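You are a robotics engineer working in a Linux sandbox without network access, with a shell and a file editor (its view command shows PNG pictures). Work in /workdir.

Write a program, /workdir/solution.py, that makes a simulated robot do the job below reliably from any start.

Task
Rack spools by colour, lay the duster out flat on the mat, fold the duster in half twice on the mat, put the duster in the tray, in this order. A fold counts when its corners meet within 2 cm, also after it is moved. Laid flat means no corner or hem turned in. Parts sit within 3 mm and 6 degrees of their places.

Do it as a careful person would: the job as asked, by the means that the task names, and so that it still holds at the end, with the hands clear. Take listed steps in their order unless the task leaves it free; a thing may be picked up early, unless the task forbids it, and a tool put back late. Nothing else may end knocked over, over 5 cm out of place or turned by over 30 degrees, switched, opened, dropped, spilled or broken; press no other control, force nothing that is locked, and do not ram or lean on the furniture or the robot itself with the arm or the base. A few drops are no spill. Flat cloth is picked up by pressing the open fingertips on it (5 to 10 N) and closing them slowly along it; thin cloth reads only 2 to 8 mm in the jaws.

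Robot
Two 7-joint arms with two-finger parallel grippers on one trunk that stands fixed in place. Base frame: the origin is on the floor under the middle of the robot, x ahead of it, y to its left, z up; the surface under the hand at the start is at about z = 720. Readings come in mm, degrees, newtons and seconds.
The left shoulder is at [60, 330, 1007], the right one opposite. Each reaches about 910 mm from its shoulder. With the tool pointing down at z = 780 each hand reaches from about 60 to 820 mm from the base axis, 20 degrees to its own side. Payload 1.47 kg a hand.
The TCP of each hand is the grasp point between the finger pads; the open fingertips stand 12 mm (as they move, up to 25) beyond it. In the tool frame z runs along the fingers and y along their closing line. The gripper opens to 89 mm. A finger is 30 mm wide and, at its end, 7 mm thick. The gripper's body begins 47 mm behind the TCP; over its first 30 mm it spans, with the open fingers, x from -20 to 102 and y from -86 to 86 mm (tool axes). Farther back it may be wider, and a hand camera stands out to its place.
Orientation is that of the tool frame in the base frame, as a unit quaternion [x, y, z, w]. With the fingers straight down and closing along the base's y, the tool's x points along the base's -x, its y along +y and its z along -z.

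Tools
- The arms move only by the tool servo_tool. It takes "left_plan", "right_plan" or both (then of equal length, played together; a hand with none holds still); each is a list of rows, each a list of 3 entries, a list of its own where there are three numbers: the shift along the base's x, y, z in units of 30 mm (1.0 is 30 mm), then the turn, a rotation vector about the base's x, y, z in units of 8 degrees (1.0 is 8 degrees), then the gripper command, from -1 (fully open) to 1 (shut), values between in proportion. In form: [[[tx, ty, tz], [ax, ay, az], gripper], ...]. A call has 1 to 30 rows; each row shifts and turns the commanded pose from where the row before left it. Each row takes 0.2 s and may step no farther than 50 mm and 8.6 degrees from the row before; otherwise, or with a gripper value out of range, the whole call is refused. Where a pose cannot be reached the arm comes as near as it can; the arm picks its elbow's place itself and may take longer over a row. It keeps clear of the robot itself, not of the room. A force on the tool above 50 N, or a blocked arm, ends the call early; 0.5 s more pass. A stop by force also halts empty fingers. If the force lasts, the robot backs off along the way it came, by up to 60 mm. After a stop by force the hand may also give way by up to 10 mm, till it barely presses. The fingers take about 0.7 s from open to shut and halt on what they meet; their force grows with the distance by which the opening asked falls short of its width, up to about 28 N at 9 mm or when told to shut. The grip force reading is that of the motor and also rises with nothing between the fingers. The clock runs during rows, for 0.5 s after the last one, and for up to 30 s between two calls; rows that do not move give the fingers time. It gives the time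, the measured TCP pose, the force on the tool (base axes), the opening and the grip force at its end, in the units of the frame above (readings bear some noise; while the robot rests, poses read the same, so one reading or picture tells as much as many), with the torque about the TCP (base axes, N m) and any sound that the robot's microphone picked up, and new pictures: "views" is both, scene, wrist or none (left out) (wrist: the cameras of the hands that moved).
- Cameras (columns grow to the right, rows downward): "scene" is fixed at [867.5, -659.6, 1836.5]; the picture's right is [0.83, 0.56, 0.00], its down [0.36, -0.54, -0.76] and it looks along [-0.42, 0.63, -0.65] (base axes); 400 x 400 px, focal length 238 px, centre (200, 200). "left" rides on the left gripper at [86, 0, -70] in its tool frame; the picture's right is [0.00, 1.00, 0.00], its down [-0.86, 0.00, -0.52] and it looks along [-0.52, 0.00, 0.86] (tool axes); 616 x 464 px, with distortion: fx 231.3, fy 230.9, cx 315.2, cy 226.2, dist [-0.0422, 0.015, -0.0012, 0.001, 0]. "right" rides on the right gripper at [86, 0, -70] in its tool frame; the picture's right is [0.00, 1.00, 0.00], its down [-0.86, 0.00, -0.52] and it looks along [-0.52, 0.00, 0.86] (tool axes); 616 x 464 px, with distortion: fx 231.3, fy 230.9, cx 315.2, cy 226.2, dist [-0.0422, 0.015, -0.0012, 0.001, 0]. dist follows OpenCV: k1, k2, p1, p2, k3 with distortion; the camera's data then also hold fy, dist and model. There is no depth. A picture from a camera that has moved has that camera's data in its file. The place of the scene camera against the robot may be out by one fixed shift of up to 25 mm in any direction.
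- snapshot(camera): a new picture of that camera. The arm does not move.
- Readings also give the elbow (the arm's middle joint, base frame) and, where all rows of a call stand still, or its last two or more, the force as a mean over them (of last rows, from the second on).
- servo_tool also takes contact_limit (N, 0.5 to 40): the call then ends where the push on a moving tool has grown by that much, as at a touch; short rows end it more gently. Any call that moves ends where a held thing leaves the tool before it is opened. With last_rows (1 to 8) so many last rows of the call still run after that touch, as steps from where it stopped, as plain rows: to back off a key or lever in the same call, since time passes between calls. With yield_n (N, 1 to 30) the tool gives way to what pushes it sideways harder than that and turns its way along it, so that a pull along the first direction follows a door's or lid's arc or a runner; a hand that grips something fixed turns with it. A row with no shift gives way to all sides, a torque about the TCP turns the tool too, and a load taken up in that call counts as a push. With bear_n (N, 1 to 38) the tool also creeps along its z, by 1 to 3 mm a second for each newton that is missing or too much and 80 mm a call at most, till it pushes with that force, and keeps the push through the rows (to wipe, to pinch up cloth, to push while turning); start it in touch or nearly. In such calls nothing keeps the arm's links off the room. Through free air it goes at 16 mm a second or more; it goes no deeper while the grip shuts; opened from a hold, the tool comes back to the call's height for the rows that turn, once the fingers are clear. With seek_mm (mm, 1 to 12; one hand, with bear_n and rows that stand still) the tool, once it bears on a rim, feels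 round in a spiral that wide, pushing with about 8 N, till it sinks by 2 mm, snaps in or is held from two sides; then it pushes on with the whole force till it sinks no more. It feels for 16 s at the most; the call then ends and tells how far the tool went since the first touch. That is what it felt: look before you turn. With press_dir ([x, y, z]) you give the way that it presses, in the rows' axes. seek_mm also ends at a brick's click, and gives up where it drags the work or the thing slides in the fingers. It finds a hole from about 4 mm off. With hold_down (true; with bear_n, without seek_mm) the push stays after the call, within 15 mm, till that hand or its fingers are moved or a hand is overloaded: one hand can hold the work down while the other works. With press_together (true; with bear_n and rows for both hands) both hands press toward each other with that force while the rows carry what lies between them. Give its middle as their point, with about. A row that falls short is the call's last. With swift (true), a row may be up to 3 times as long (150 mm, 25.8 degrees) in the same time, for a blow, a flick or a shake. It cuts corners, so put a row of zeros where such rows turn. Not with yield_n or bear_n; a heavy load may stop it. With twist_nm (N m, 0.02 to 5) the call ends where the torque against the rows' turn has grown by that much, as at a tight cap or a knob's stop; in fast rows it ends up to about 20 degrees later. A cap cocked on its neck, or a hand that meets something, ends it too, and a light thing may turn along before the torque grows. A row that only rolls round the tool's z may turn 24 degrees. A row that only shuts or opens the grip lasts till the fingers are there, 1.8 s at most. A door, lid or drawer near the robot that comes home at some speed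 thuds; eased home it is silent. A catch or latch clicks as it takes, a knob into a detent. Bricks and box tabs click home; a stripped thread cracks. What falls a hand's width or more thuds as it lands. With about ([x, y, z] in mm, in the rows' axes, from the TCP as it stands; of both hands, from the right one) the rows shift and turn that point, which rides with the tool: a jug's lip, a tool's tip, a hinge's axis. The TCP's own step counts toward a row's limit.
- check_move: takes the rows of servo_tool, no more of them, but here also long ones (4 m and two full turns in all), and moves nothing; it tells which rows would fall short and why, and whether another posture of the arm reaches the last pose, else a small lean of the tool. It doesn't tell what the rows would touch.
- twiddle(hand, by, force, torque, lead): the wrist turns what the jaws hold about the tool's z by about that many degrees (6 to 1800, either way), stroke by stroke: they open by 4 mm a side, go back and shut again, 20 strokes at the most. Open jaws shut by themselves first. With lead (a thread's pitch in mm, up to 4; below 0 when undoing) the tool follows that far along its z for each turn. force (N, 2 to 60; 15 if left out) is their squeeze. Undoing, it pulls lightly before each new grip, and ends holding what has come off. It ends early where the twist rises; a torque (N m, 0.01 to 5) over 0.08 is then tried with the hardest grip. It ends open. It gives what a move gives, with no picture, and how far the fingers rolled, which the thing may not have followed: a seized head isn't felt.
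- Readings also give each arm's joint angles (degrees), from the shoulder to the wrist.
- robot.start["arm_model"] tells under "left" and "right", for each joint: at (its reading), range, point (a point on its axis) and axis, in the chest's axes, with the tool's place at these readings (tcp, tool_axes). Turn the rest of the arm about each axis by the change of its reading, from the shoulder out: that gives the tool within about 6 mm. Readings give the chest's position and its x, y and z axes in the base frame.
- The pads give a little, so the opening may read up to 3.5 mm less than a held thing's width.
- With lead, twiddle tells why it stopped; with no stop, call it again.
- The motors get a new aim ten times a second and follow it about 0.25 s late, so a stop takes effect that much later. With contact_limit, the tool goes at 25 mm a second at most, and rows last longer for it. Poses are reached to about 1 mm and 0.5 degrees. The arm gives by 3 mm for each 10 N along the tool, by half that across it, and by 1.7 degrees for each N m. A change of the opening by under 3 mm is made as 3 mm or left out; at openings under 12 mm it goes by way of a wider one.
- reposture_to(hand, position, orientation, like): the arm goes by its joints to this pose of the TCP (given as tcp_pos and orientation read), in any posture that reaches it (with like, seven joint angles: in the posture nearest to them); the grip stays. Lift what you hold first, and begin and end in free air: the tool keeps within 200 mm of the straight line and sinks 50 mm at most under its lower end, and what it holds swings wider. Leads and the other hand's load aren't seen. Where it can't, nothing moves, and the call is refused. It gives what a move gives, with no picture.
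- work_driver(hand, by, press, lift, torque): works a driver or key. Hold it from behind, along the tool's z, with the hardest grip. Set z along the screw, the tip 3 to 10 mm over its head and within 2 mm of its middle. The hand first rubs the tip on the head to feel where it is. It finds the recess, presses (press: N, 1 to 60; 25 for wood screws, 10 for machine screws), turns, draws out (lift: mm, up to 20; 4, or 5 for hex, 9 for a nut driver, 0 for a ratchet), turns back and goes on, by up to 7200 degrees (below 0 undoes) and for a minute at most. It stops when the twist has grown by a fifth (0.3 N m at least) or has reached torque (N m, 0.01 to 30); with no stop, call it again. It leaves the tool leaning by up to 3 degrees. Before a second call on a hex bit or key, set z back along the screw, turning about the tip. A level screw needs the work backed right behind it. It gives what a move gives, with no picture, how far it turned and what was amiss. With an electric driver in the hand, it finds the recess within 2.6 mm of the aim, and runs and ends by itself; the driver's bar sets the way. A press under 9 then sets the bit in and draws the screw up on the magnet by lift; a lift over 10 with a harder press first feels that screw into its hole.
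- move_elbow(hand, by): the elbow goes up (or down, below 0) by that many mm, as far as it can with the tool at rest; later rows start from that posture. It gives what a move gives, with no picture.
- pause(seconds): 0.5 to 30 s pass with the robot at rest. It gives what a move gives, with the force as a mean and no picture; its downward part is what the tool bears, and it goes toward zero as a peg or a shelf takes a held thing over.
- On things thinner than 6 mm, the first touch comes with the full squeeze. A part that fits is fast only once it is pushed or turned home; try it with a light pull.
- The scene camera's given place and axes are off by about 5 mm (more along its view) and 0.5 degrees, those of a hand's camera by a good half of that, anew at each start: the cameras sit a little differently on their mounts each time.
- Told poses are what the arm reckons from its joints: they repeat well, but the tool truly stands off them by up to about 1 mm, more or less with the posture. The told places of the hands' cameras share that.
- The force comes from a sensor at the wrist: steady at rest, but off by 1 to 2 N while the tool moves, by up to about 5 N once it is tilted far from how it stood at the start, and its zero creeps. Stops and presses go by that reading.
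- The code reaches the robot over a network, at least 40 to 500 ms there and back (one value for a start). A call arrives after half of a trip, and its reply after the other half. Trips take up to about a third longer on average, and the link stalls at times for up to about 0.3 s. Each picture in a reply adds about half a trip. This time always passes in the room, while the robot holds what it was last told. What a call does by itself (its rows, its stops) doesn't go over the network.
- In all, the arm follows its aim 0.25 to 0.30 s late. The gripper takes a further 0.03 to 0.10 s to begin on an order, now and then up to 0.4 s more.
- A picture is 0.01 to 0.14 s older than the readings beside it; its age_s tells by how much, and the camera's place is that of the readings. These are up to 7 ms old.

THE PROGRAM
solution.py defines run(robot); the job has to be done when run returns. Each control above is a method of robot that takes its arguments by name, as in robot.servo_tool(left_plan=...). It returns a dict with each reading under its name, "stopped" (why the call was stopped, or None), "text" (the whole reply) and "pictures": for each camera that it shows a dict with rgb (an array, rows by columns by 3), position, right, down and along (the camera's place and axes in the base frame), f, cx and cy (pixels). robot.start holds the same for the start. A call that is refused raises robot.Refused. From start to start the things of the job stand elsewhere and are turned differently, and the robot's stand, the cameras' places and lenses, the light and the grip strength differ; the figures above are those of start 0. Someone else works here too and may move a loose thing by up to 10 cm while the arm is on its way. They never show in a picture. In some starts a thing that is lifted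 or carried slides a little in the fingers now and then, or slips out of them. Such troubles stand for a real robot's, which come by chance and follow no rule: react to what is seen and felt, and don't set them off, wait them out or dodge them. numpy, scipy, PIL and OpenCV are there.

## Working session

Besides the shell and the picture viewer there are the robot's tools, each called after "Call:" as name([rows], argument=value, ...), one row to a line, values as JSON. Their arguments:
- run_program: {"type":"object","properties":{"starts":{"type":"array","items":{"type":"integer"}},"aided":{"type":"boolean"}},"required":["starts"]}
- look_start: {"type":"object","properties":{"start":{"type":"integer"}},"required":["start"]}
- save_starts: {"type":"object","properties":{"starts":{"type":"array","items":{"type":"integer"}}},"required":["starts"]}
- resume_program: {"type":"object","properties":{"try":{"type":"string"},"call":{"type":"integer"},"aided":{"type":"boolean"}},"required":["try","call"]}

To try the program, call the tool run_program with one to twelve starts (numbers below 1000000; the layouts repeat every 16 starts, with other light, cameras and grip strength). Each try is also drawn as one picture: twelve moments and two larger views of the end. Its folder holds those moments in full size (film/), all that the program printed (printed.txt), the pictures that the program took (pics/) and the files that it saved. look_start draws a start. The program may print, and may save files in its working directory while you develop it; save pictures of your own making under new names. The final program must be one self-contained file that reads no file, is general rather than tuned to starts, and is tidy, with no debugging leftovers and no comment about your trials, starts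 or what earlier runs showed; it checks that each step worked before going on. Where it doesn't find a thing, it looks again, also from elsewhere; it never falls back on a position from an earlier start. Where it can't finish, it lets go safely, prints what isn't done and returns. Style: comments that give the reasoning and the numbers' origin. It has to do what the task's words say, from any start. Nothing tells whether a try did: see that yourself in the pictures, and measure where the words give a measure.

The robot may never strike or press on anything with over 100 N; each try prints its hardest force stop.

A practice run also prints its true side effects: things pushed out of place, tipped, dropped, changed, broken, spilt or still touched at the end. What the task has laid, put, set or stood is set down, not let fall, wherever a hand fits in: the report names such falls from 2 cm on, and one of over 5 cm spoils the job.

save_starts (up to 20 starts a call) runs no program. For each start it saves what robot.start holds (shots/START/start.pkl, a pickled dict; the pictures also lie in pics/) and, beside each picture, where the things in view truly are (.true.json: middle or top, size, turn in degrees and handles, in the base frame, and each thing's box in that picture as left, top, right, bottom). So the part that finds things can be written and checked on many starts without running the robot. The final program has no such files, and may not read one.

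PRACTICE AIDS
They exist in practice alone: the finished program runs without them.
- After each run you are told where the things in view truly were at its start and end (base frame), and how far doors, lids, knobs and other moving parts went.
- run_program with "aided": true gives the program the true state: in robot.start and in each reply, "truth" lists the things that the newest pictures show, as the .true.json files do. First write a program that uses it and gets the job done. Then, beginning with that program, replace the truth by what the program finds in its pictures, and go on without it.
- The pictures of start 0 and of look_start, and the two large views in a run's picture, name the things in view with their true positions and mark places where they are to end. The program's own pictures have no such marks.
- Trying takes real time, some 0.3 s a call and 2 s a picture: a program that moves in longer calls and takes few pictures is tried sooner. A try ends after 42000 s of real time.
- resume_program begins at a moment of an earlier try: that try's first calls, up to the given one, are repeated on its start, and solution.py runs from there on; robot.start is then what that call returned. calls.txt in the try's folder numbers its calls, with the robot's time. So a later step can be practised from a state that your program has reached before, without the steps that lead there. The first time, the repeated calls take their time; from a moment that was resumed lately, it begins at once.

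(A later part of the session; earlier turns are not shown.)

View /workdir/dev/v/a.png

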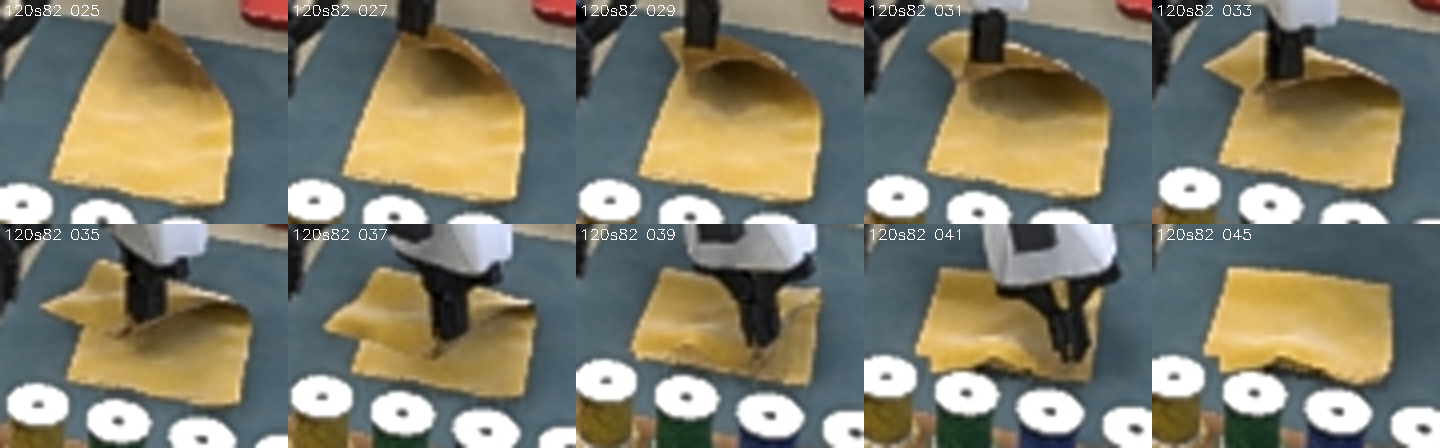

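```bash
cd /workdir && ls && wc -l src/* && cat src/c_cloth.py
```

```text
__pycache__
dev
mk.sh
pics
runs
shots
solution.py
src
start0
   75 src/_res.py
  229 src/a_core.py
  200 src/b_see.py
  127 src/c_bench.py
  571 src/c_cloth.py
  399 src/d_spool.py
   14 src/r1.py
   24 src/r2.py
   27 src/r3.py
   30 src/r4.py
   24 src/r5.py
   28 src/r6.py
   13 src/r7.py
   22 src/r9.py
   82 src/z_dev.py
 1865 total


# The duster's hems, long and short, as the cameras see them when it lies flat.
HEMS = np.array([291.0, 273.0])

Stroke = namedtuple("Stroke", "start end yaw slant skim", defaults=(V(0, 0), V(0, 0)))


class Duster:
    def __init__(self, arms, mat):
        self.arms, self.mat = arms, V(*mat[:2])
        self.tray, self.hems = None, HEMS
        self.folded, self.bias, self.choosy = False, True, True

    def held(self, h):
        return self.arms.asked[h] == 0 and 1.75 < self.arms.gap(h) < 14

    def rise(self, *hands):
        arms = self.arms
        low = [h for h in hands if arms.pos(h)[2] < 825]
        if low:
            arms.move({h: dict(z=835, lean=lean_for(h, V(*arms.pos(h)[:2], 835), base=arms.yaw_lean(h)[1], limit=638)) for h in low})

    def survey(self, tag=""):
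        self.rise(L, R)
        views = []
        for x, z, yaw in ((-55, 1070, 25), (60, 1020, 155)):
            views += look_from(self.arms, {h: (*(self.mat + V(x, 26 + 155 * SIDE[h])), z, yaw * SIDE[h]) for h in HANDS})
        o = Outline(views, self.mat)
        say_cloth("LOOK " + tag, o)  # dev
        return o

    def pinch_aim(self, h, xy, z, yaw, w):
        """Both fingertips must bear, so the hand leans only square to their closing line: to reach, or to lift its camera off the rack."""
        lean = lean_for(h, V(*xy, 750), along=direction(yaw), limit=634)
        leans = [lean - direction(yaw) * more for more in (0, 10, 20)]
        return tips_at(xy, z, yaw, next((a for a in leans if self.arms.room(**tips_at(xy, MAT_Z, yaw, a, w)) > 8), lean), w)

    def can_pinch(self, h, xy, yaw, w):
        """Within reach, with room for the hand and no finger on the tray's rim."""
        aim = self.pinch_aim(h, xy, MAT_Z, yaw, w)
        fingers = from_tray(self.tray, [xy + direction(yaw) * a + direction(yaw + 90) * b for a in (-15, 15) for b in (-w / 2 - 8, 0, w / 2 + 8)])
        return (yaw_room(h, yaw, xy) > 5 and -40 < aim["lean"] @ direction(yaw) < 19 and (fingers.max() < 102 or fingers.min() > 118)
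                and self.arms.room(**aim) > 3 and all(stretch_of(h, aim["p"] + V(0, 0, up), aim["lean"]) < 644 for up in (0, 60)))

    def pinch_yaw(self, h, xy, best, w, slack=24):
        """The yaw nearest to the best one at which the hand can pinch here; None if there is none."""
        yaws = (wind(h, best + off, xy) for off in sorted(range(-slack, slack + 1, 12), key=abs))
        return next((yaw for yaw in yaws if self.can_pinch(h, xy, yaw, w)), None)

    def nip(self, spots, w):
        """spots: hand -> (xy, yaw). Presses the open fingertips on the cloth and shuts them slowly. Gives the hands that caught none."""
        arms = self.arms
        def aims(height):
            return {h: self.pinch_aim(h, xy, MAT_Z + height, yaw, w) for h, (xy, yaw) in spots.items()}
        still = {h: {} for h in spots}
        if any(arms.pos(h)[2] > 800 for h in spots):
            arms.travel(aims(85))
        else:
            arms.move({h: dict(d=V(0, 0, 15)) for h in spots}, {h: dict(w=w) for h in spots}, may_stop=True)
        arms.move(aims(26))
        arms.move(aims(2), step=5, contact_limit=12, may_stop=True)
        for _ in range(3):
            arms.move(still | {"rows": 3}, bear_n=7)
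            arms.move(still, {h: dict(w=min(arms.asked[h], 18)) for h in spots} | {"rows": 3}, {h: dict(w=0) for h in spots}, bear_n=7, may_stop=True)
            if all(arms.gap(h) < 14 for h in spots):
                break
        say(f"pinch w{w}", spots)  # dev
        return [h for h in spots if not self.held(h)]

    def pinch(self, h, xy, best_yaw, w, onward, slack=24):
        """After a miss, tries again a little farther on and wider. Gives the yaw."""
        for k in range(3):
            spot, wide = xy + onward * k, min(w + 5 * k, 84)
            yaw = self.pinch_yaw(h, spot, best_yaw, wide, slack)
            if yaw is None:
                raise Trouble("the hand can't get at the duster")
            if not self.nip({h: (spot, yaw)}, wide):
                return yaw
        raise Trouble("the fingers found no cloth")

    def carry(self, *legs, **options):
        hands = [h for h in HANDS if any(h in leg for leg in legs) and self.arms.asked[h] == 0]
        self.arms.move(*legs, **options)
        if any(self.arms.gap(h) < 0.8 for h in hands):
            raise Trouble("the duster slipped")

    def hold_at(self, h, xy, height, yaw, w=0):
        """The aim for the fingertips at this height over the mat, leaning only as far as the reach needs."""
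        return tips_at(xy, MAT_Z + height, yaw, lean_for(h, V(*xy, MAT_Z + height + 26)), w)

    def let_go(self, *hands):
        self.arms.move({h: dict(w=40) for h in hands}, {h: {} for h in hands},
                       {h: dict(d=V(0, 0, 40 * (self.arms.pos(h)[2] < 900))) for h in hands} | {"step": 15}, may_stop=True)
        self.rise(*hands)

    @staticmethod
    def arc(length):
        """(run, height) points that lay a hanging length down so that its end trails and nothing piles up."""
        return [(length * (np.sin(a) + 0.06 * a), 5 + length * np.cos(a) * (1 - 0.25 * np.sin(2 * a))) for a in np.radians(np.arange(0, 91, 15))]

    def tauten(self, most, back, force=2.5):
        """Draws the hands apart, to the given span at most, until the cloth pulls; then gives some slack again. Gives the taut span."""
        arms = self.arms
        apart = (arms.tips(L) - arms.tips(R)) * [1, 1, 0]
        u, more = unit(apart), max(most - norm(apart), 20)
        self.carry({h: dict(d=u * SIDE[h] * more / 2) for h in HANDS} | {"step": 2.5}, contact_limit=force, may_stop=True)
        say("taut", HANDS)  # dev
        self.carry({h: dict(d=-u * SIDE[h] * back / 2) for h in HANDS})
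        return norm((arms.tips(L) - arms.tips(R))[:2]) + back

    def glance(self, h, tag=""):
        """The outline as one hand sees it while the other keeps hold."""
        self.rise(h)
        p = V(*(self.mat + V(-70, 70 * SIDE[h])), 1030)
        self.arms.travel({h: dict(p=p, yaw=0, lean=lean_for(h, p), w=OPEN)}, {h: {}, "rows": 2}, views="wrist")
        self.arms.tidy(h)
        o = Outline([self.arms.view(h)], self.mat)
        say_cloth(tag, o)  # dev
        return o

    def drag(self, strokes):
        """strokes: hand -> Stroke. Shut fingertips press lightly and take the top layer along; they slip once it is taut."""
        arms = self.arms

        def aim(h, height):
            s = strokes[h]
            farthest = max((s.start - s.slant * 25, s.end + s.skim), key=lambda q: norm(q - SHOULDER[h][:2]))
            lean = lean_for(h, V(*farthest, 750), limit=630)
            edge = direction(s.yaw) * np.clip(2 * lean @ direction(s.yaw), -13, 13)
            return tips_at(s.start + edge - s.slant * min(height, 25), MAT_Z + height, s.yaw, lean, 0)
        still = {h: {} for h in strokes}
        arms.travel({h: aim(h, 90) for h in strokes})
        arms.move({h: aim(h, 25) for h in strokes})
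        arms.move({h: aim(h, 2) for h in strokes}, step=5, contact_limit=12, may_stop=True)
        arms.move(still | {"rows": 3}, bear_n=3)
        arms.move({h: dict(d=V(*(s.end - s.start), 0)) for h, s in strokes.items()}, step=5, bear_n=3, contact_limit=15, may_stop=True)
        say("drag", strokes)  # dev
        if any(norm(s.skim) for s in strokes.values()):
            arms.move({h: dict(d=V(0, 0, 4)) for h in strokes}, still, {h: dict(d=V(*s.skim, 0)) for h, s in strokes.items()}, still,
                      {h: dict(d=V(0, 0, -3)) for h in strokes}, step=5, may_stop=True)
            arms.move(still | {"rows": 4}, bear_n=7)
        arms.move({h: dict(d=V(0, 0, 90)) for h in strokes})

    def park(self, h):
        self.rise(h)
        p = V(self.mat[0] - 120, SIDE[h] * max(SIDE[h] * self.mat[1] + 400, 250), 1000)
        self.arms.travel({h: dict(p=p, yaw=90 * SIDE[h], lean=(0, 0), w=OPEN)})
        self.arms.tidy(h)

    def search(self):
        """Finds the duster anywhere on the bench, and gives its outline from straight above."""
        self.park(R)
        self.rise(L)
        try:
            self.tray = find_tray(self.arms, self.mat)
        except Trouble:
            if self.tray is None:
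                raise
        for place in ((-60, 180), (-60, -50), (-60, 400), (80, 120)):
            try:
                o = Outline([look_down(self.arms, self.mat + place, 1100)], self.mat, TABLE_Z + 2)
                for back, z in ((0, 930), (40, 1030), (80, 1110))[int(o.area > 30000):]:
                    o = Outline([look_down(self.arms, o.centre - V(0, back), z)], self.mat, TABLE_Z + 2)
                    if o.whole:
                        break
                say_cloth("found", o)  # dev
                return o
            except Trouble:
                pass
        raise Trouble("the duster is not in sight")

    def corner_yaw(self, tip, inward):
        """The left hand's yaw for a pinch that closes across this corner; None if it can't get there."""
        return self.pinch_yaw(L, tip + inward * 21, heading(inward), 50)

    def take_tip(self, h, tip, inward):
        self.pinch(h, tip + inward * 21, heading(inward), 40, inward * 6)

    def take_hold(self, o):
        """The left hand takes a corner or, where none lies free, the top layer. True if it is a corner."""
        def cost(c):
            wrong = o.area > 0.6 * HEMS.prod() and ((c - o.centre).prod() > 0) != self.bias
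            return 100 * wrong + 500 * (self.corner_yaw(c, o.wedge(c, 26)[0]) is None)
        tip, inward = o.best_corner(cost)
        say(f"corner {tip.round()} out {heading(-inward):.0f}")  # dev
        if not self.folded and self.corner_yaw(tip, inward) is not None:
            self.take_tip(L, *self.draw_out(tip, inward))
            return True
        tip = o.corners()[0]
        inward = unit(o.centre - tip)
        self.pinch(L, tip + inward * 50 if self.folded else o.centre, heading(inward), 56, inward * 8, 180)
        self.folded = False
        return False

    def draw_out(self, tip, inward):
        """Slides a corner clear of the heap, so that the pinch takes no other layer with it. Gives the corner anew."""
        end = tip - inward * 45
        if from_tray(self.tray, end) < 135 or not all(end - self.mat > (-215, -160)) or end[0] > self.mat[0] + 200:
            return tip, inward
        self.drag({L: Stroke(tip + inward * 14, end, self.corner_yaw(tip, inward))})
        o = Outline([look_down(self.arms, tip, 930)], self.mat, TABLE_Z + 2)
        tip = o.sharpen(max(o.rim, key=lambda c: -c @ inward - 0.3 * norm(c - end)))
        return tip, o.wedge(tip, 26)[0]

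    def shake(self, hands, *ways):
        """Shakes out the folds that lock each other in the hanging cloth: quick jerks, then swings at its own pace of 0.8 s."""
        jerks, swings = (70, -140, 140, -140, 140, -140, 70), (70, -70, -70, 70) * 3
        steps = [way * s for way in ways for s in jerks] + [ways[0] * s for s in swings]
        self.carry(*[{h: dict(d=V(*d, 0)) for h in hands} for d in steps], step=149, swift=True)
        self.carry({h: {} for h in hands} | {"rows": 8})

    def trail(self):
        """Hangs the duster from the left hand and trails it over the mat; gives the far tip, which then is a corner, and the way in."""
        arms, mat = self.arms, self.mat
        hang = V(470, mat[1] + 20)
        lean = lean_for(L, V(*hang + (70, -70), MAT_Z + 456))
        self.carry({L: dict(d=V(0, 0, 48)), "step": 20}, {L: self.hold_at(L, arms.tips(L)[:2] * 0.6 + hang * 0.4, 300, arms.yaw_lean(L)[0])},
                   {L: tips_at(hang, MAT_Z + 430, 270, lean, 0)})
        self.shake([L], V(1, 0), V(0, 1))
        start = mat + V(-70, -100)
        self.carry({L: self.hold_at(L, start, 400, 270)}, *[{L: self.hold_at(L, start + V(0, run), height, 270)} for run, height in self.arc(350)], step=30)
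        o = self.glance(R, "trail")
        held = arms.tips(L)[:2]
        tip = max(o.polygon, key=lambda c: norm(c - held) - 0.3 * max(o.wedge(c, 25)[1], 100))
        say(f"tip {tip.round()} angle {o.wedge(tip)[1]:.0f} length {norm(tip - held):.0f}")  # dev
        return tip, o.wedge(tip)[0]

    def double(self, o):
        """Takes two opposite corners, draws them apart and lays the duster down as a triangle; the left hand keeps hold."""
        arms, mat = self.arms, self.mat
        tries, swapped, least = 2 * self.take_hold(o), False, 378

        def both(x, height):
            return {h: self.hold_at(h, mat + V(x, 35 + SIDE[h] * (span - 25) / 2), height, 270 if h == L else -90) for h in HANDS}
        for _ in range(8):
            self.park(R)
            tip, inward = self.trail()
            if not tries or norm(tip - arms.tips(L)[:2]) < (205 if swapped else 300):
                self.let_go(L)
                self.park(R)
                self.take_tip(L, tip, inward)
                tries, swapped = 2, True
                continue
            self.pinch(R, tip + inward * 22, heading(-inward), 56, inward * 8)
            span = norm((arms.tips(L) - arms.tips(R))[:2]) + 10
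            self.carry({h: dict(d=V(0, -SIDE[h] * 7, 40)) for h in HANDS} | {"step": 20}, both(min(520 - mat[0], 0), 250), step=30)
            for force in (2.5, 5):
                span = self.tauten(400, 25, force)
                say(f"span {span:.0f}")  # dev
                self.shake(HANDS, V(1, 0))
                if span > least:
                    self.bias = span > 383
                    self.carry(both(120, 260), *[both(80 - run, height) for run, height in self.arc(195)], step=30)
                    return self.let_go(R)
            self.let_go(R)
            tries, swapped, least = tries - 1, False, least - 8
        raise Trouble("the duster stays bunched")

    def take_across(self, tip, inward):
        """The right hand pinches a corner with its fingers closing along the diagonal."""
        self.pinch(R, tip + inward * 43, heading(perp(inward)), 48, inward * 4)

    def take_apex(self):
        """Two corners lie at the triangle's apex: swings the upper one aside about the held corner and pinches it."""
        first = self.glance(R, "triangle")
        apex = first.rim[np.argmax(first.rim[:, 0])]
        hem = apex - self.arms.tips(L)[:2]
        back, hem = np.clip(norm(hem) - 180, 55, 90), unit(hem)
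        spot = apex - hem * back - perp(hem) * 45
        clear = 0
        for k in range(3):
            start = spot + perp(hem) * clear
            self.drag({R: Stroke(start, start + perp(hem) * (60 if k == 0 else 40), 0)})
            o = self.glance(R, "drawn")
            tip = o.sharpen(o.rim[np.argmax(o.rim @ (perp(hem) + 0.5 * hem))])
< truncated lines 304-325 >
...h(grip, 60, 0, 0.1) | {"step": 20}, both((grip + hang) / 2, 200, 0.5, 0.6), both(hang, 320, 1, 1), step=30)
        span = self.tauten(280, 10) - 10
        self.shake(HANDS, V(1, 0))
        arms.call("snapshot", camera="scene"); say_cloth("hanging"); say_joints()  # dev
        self.carry(both(start, 290, 1, 1), {h: {} for h in HANDS} | {"rows": 4})
        legs = []
        for run, height in ((0, 262), (22, 225), (80, 190), (150, 155), (215, 112), (265, 62), (295, 15)):
            up = height / 270
            legs.append(both(start + V(run, 0), height, 1, up) | {R: both(start + V(run * 0.92, 0), max(height, 50), 1, up)[R]})
        self.carry(*legs, step=30)
        out = direction(yaw[R] + turn + 90)
        xy = arms.tips(R)[:2] - out * 31
        lean = lean_for(R, V(*xy, 750), base=out * 10)
        self.carry({L: dict(z=arms.pos(L)[2] - 12), R: tips_at(xy, MAT_Z + 5, yaw[R] + turn, lean, 0), "step": 9})
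        arms.move({R: dict(w=30, d=V(0, 0, 4)), "rows": 3}, {R: dict(d=V(*-out * 20, 60)), "step": 15}, may_stop=True)
        self.unpinch(L)

    def take_far_corners(self, o):
        right, left = o.tips()[1:3]
        self.take_tip(L, left, o.wedge(left)[0])
        self.take_across(right, o.wedge(right)[0])

    def unpinch(self, h):
        """Opens the fingers while they press down, so that they draw the pinched ridge flat again."""
        self.arms.move({h: {}, "rows": 3}, bear_n=5)
        self.arms.move({h: dict(w=36, d=V(0, 0, -2.2)), "rows": 4}, {h: dict(w=50, d=V(0, 0, -2.3)), "rows": 3}, may_stop=True)
        say("unpinch", HANDS)  # dev
        self.arms.move({h: dict(d=V(0, 0, 90))}, may_stop=True)

    def stroke(self, corner, tip, inward, shift, depth=10, under=False):
        """The stroke that takes a corner's tip by this shift, as an entry for drag."""
        h, start = R if corner < 2 else L, tip + inward * (depth + 4 * under)
        end = self.mat + np.clip(start + shift - inward * 10 * under - self.mat, (-170, -160), 168)
        return {h: Stroke(start, end, wind(h, heading(inward) + (90 if corner % 2 else -90), start), inward * under)}

    def bend_back(self, h, tip, inward):
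        """Clamps a standing tip, peels its corner up and bends the tip the other way."""
        arms = self.arms
        turn = wrap(-90 * SIDE[h] - heading(inward))

        def at(run, height, part, w=0):
            xy, yaw = tip + inward * run, 180 * SIDE[h] - turn * (1 - part)
            lean = lean_for(h, V(*xy, MAT_Z + height + 26), direction(yaw), direction(heading(inward) + turn * part) * 68 * part, 634)
            return {h: tips_at(xy + direction(yaw) * np.clip(lean @ direction(yaw), -7, 7), MAT_Z + height, yaw, lean, w)}
        arms.travel(at(0, 85, 0, 36))
        arms.move(at(0, 25, 0, 36))
        arms.move(at(0, 3.2, 0, 36), at(0, 3.2, 0) | {"rows": 4}, {h: {}, "rows": 3}, step=8)
        say("clamp", [h])  # dev
        if arms.gap(h) > 0.6:
            peel = [at(120 * (1 - np.cos(np.radians(a))), 3 + 105 * np.sin(np.radians(a)), a / 90) for a in range(15, 91, 15)]
            arms.move(*peel, {h: {}, "rows": 2}, *peel[-2::-1], at(-4, 14, 0), step=15, turn=6, may_stop=True)
        arms.move({h: dict(w=30)}, {h: {}}, {h: dict(d=V(0, 0, 90))}, may_stop=True)

    def smooth(self):
        """Works on the corners until the duster lies flat in the mat's middle. Gives its corners."""
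        done, faults, bent, under, rolled = [], [], [0] * 4, {1}, 1
        for k in range(18):
            o = self.survey(f"smooth {k}")
            if o.area < 0.55 * HEMS.prod():
                break
            (q, gaps, dent), tips = o.frame(), o.tips()
            lifts = V(*map(o.lift, tips))
            sides = np.linalg.norm(q - np.roll(q, -1, 0), axis=1)
            hems = HEMS if sides[0] + sides[2] > sides[1] + sides[3] else HEMS[::-1]
            home = self.mat + V(0, 160 - hems[1] / 2) + SQUARE * (hems / 2 + 2)
            off, skew = home.mean(0) - o.centre, norm(q[2] - q[0]) - norm(q[3] - q[1])
            placed = abs(q - self.mat).max() < 178 and q[:, 1].min() > self.mat[1] - 150
            fault = max(dent, gaps.max() - 2, (np.tile(hems, 2) - sides).max() / 2, lifts.max() - 6, abs(skew) / 2.4)
            say(f"sides {sides.round()} dent {dent:.0f} gaps {gaps.round()} lifts {lifts.round()} angles {[round(o.wedge(t, 16)[1]) for t in tips]} skew {skew:.0f} off {off.round()} fault {fault:.1f}")  # dev
            axes = unit(V(np.sum(SQUARE * hems * tips), np.sum((SQUARE * hems)[:, ::-1] * (-1, 1) * tips)))
            axes = np.array([axes, perp(axes)])
            nearly = rolled is None and o.area > 0.92 * HEMS.prod()
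            curled = lifts > (10.5, 7.5, 10.5, 7.5)
            standing = [i for i in range(4) if nearly and curled[i] and gaps[i] < 15 and bent[i] < 3]
            tucked = [i for i in range(4) if nearly and gaps[i] > 12 and o.wedge(tips[i], 16)[1] > 118 and i not in standing]
            if placed and fault < (5 if k < 8 else 8) and not standing:
                if curled[1::2].any() and self.choosy:
                    break
                self.hems = hems
                return q
            faults.append(fault)
            if k > 8 and min(faults[-6:]) > 0.8 * min(faults[:-6]):
                break
            if tucked:
                rolled = i = tucked[k % len(tucked)]
                under.add(i)
                inward = -unit(SQUARE[i] @ axes)
                say(f"pair roll{i}")  # dev
                self.drag(self.stroke(i, q[i] + inward * gaps[i], inward, inward * np.clip(2 * gaps[i] + 5, 32, 70), 25))
            elif standing and fault < 15:
                i = max(standing, key=lambda i: lifts[i])
                bent[i] += 1
                say(f"pair bend{i}")  # dev
                self.bend_back(R if i < 2 else L, tips[i], -unit(SQUARE[i] @ axes))
            else:
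                moves = (np.maximum(hems / 2 + 4 - SQUARE * ((tips - tips.mean(0)) @ axes.T), 0) * SQUARE) @ axes
                need = np.linalg.norm(moves, axis=1) + 500 * (np.arange(4) == rolled)
                pair = max(((0, 2), (1, 3)), key=lambda p: need[list(p)].sum() * (0.5 if [p] == done[-1:] else 1))
                if (norm(off) > 45 or (not placed and fault < 8)) and rolled is None and set(done[-2:]) != {(0, 3), (1, 2)}:
                    pair, moves = next(p for p in ((0, 3), (1, 2))[::1 if off[0] < 0 else -1] if [p] != done[-1:]), home - tips
                done.append(pair)
                say("pair " + "".join(f"{i}" + "un" * (i in under) for i in pair))  # dev
                first, second = (self.stroke(i, tips[i], o.wedge(tips[i], 26)[0], moves[i], under=i in under) for i in pair)
                self.drag(first | second)
                rolled = None
        raise Trouble("the duster does not come flat")

    def sweep_off(self, h, way):
        """Lets go of a crease and slides off it, so that the fingers take no cloth up with them."""
        xy, yaw = self.arms.tips(h)[:2] + way * 35, self.arms.yaw_lean(h)[0]
        self.arms.move({h: dict(w=30)}, {h: {}}, *[{h: self.hold_at(h, xy, height, yaw, 30)} for height in (8, 88)], step=15, may_stop=True)

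    def take_middles(self, q):
        """Pinches the middles of the side hems. A miss may have dragged the hem, so that hand looks again."""
        missed, across = HANDS, perp(unit(q[1] - q[0] + q[2] - q[3]))
        for k in range(3):
            spots = {}
            for h in missed:
                if k:
                    self.let_go(h)
                near, far = (self.glance(h, "missed").corners() if k else q)[[3, 2] if h == L else [0, 1]]
                xy = (near + far) / 2 - across * SIDE[h] * 14
                spots[h] = xy, wind(h, heading(across * SIDE[h]), xy)
            missed = self.nip(spots, 56 + 3 * k)
            if not missed:
                return
        raise Trouble("the fingers do not catch a hem")

    def fold_once(self, q):
        arms = self.arms
        self.take_middles(q)
        self.folded = True
        half = self.hems[0] / 2 + 2.5
        span = norm((arms.tips(L) - arms.tips(R))[:2])

        def both(run, height):
            return {h: self.hold_at(h, self.mat + V(run - 170, 33 + SIDE[h] * span / 2), height, 90 * SIDE[h]) for h in HANDS}
        self.carry({h: dict(d=V(0, 0, 50)) for h in HANDS}, {h: self.hold_at(h, arms.tips(h)[:2], half + 5, arms.yaw_lean(h)[0]) for h in HANDS},
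                   both(0, half + 5), {h: {} for h in HANDS} | {"rows": 5}, step=20)
        angles = np.radians(np.arange(15, 91, 15))
        self.carry(*[both((half - 23) * np.sin(a) + 25 * a, 8 + (half - 23) * np.cos(a)) for a in angles], step=20)
        self.sweep_off(R, V(1, 0))
        o = self.glance(R, "fold 1")
        q = o.corners()
        depth = np.ptp(o.rim[abs(o.rim[:, 1] - q[0][1] - 45) < 25] @ perp(unit(q[3] - q[0])))
        say(f"width {norm(q[3] - q[0]):.0f} depth {depth:.0f} right {norm(q[1] - q[0]):.0f}")  # dev
        if abs(norm(q[3] - q[0]) - self.hems[1]) > 15 or abs(depth - half) > 9:
            raise Trouble("the first fold is askew")
        return q[0], q[3]

    def fold_again(self, right, left):
        arms = self.arms
        v = unit(left - right)
        u = -perp(v)
        grip, yaw = arms.tips(L)[:2], arms.yaw_lean(L)[0]
        radius = (grip - (left + right) / 2) @ v + 2.5
        turn = []
        for deg in range(15, 181, 15):
            c, s = direction(deg)
            xy = grip + v * radius * (c - 1) + u * (7 * deg / 180 - radius * s * np.cos(np.radians(25)))
            turn.append({L: self.hold_at(L, xy, 8 + radius * s * np.sin(np.radians(25)), yaw + deg)})
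        self.park(R)
        self.carry(*turn, step=20, turn=6)
        self.sweep_off(L, u)

    def packet(self, xy):
        """Looks at the twice folded duster about this spot."""
        self.rise(L)
        o = Outline([look_down(self.arms, xy, 950)], self.mat, MAT_Z + 4)
        if norm(o.centre - xy) > 45:
            o = Outline([look_down(self.arms, o.centre, 950)], self.mat, MAT_Z + 4)
        say_cloth(f"packet {o.area / (HEMS.prod() / 4):.2f}", o)  # dev
        if not 0.86 < o.area / (HEMS.prod() / 4) < 1.14:
            raise Trouble("the duster is not folded in four")
        short, size = o.layers()
        over = size - self.hems[::-1] / 2
        tip = o.corners()[0]
        both = Outline(o.views + look_from(self.arms, {L: (*(tip + unit(o.centre - tip) * 130), 880, 225)}), self.mat, MAT_Z + 1.5)
        say(f"layers {short} over {over.round(1)} high {both.lift(tip):.0f}")  # dev
        return o, short, over

    def pat(self, xy, yaw):
        """Presses down the ridge that the pinch has left."""
        self.arms.travel({L: self.pinch_aim(L, xy, MAT_Z + 70, yaw, 0)})
        self.arms.move({L: self.pinch_aim(L, xy, MAT_Z + 10, yaw, 0)}, step=10)
        self.arms.move({L: {}, "rows": 8}, bear_n=8)
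        self.arms.move({L: dict(d=V(0, 0, 90))})

    def even(self, o, short):
        """Strokes the packet's top layer out to the corners below it, and irons its tip."""
        q = o.corners()
        u, v = unit(q[1] - q[0]), unit(q[3] - q[0])
        shift = -(short[0] + 2) * v - short[1] * u
        start = q[0] - shift + (u + v) * 24
        self.drag({L: Stroke(start, start + shift, wind(L, heading(u + v) + 90, start), skim=-(u + v) * 18)})

    def carry_to_tray(self, o):
        """Gives where the packet then lies."""
        arms, q = self.arms, o.corners()
        way, axes = unit(q[2] - q[0]), np.array([direction(self.tray[2]), direction(self.tray[2] + 90)])
        spot = q[2] - way * 11
        yaw = self.pinch(L, spot, heading(-way), 60, -way * 3, 12)
        peek('packet pinched')  # dev
        route = [(self.tray[:2] + V(x, y) @ axes, height, roll) for x, y, height, roll in ((-30, -130, 40, 35), (15, 30, 40, 35), (25, 76, 16, 14), (66, 62, 5, 0))]
        route = [(spot + way * 25, 35, 10)] + [stop for stop in route[:2] if stop[0][1] > spot[1] + 30] + route[2:]
        try:
            self.carry(*[{L: tips_at(xy, MAT_Z + height, yaw, lean_for(L, V(*xy, 750 + height), base=perp(way) * roll, limit=634), 0)}
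                         for xy, height, roll in route], step=10)
        except Trouble:
            xy = arms.tips(L)[:2] - way * 80
            self.let_go(L)
            return xy
        peek('packet carried')  # dev
        self.let_go(L)
        peek('packet released')  # dev
        if self.can_pinch(L, route[-1][0] - way * 10, yaw, 0):
            self.pat(route[-1][0] - way * 10, yaw)
        return self.tray[:2]

    def stow(self):
        xy, strokes = self.mat + V(-80, -35), 2
        for _ in range(7):
            self.tray = find_tray(self.arms, self.mat)
            o, short, over = self.packet(xy)
            xy, stowed = o.centre, from_tray(self.tray, o.rim).max() < 108
            say(f"stowed {stowed}")  # dev
            if norm(short) > 9 and strokes or stowed and strokes == 2:
                strokes -= 1
                self.even(o, short)
            elif norm(short) > 18 or not -3 < over[0] < 9 or over[1] > 11.5:
                raise Trouble("the corners do not meet")
            elif stowed:
                return
            else:
                xy, strokes = self.carry_to_tray(o), 2
        raise Trouble("the duster does not go into the tray")

    def put_aside(self):
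        """After trouble: lowers what the hands still hold onto the mat, lets go, and brings both hands up."""
        arms = self.arms
        high = [h for h in HANDS if arms.asked[h] == 0 and arms.gap(h) > 0.8 and arms.tips(h)[2] > MAT_Z + 25]
        low = [h for h in HANDS if arms.pos(h)[2] < 825 or arms.asked[h] == 0]
        with suppress(Trouble):
            if high:
                arms.move({h: self.hold_at(h, self.mat + V(-50, 20 + 120 * SIDE[h]), 15, arms.yaw_lean(h)[0]) for h in high}, step=20, may_stop=True)
        with suppress(Trouble):
            if low:
                self.let_go(*low)
        arms.withdraw()

    def fold_and_stow(self, attempts=10):
        """True once the duster is seen folded in the tray. After any trouble it starts anew from how the duster then lies."""
        relaid = False
        for left in range(attempts, 0, -1):
            self.choosy = left > 3 or attempts == 1
            try:
                o = self.search()
                relaid = not relaid and self.bias and not self.folded and o.area > 0.8 * HEMS.prod()
                if relaid:
                    say("* relay")  # dev
                    self.take_far_corners(o)
                else:
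                    self.double(o)
                    self.take_apex()
                self.spread()
                q = self.smooth()
                say("FLAT")  # dev
                self.fold_again(*self.fold_once(q))
                self.stow()
                return True
            except Trouble as trouble:
                say("TROUBLE " + str(trouble), HANDS)  # dev
                self.put_aside()
        return False
```

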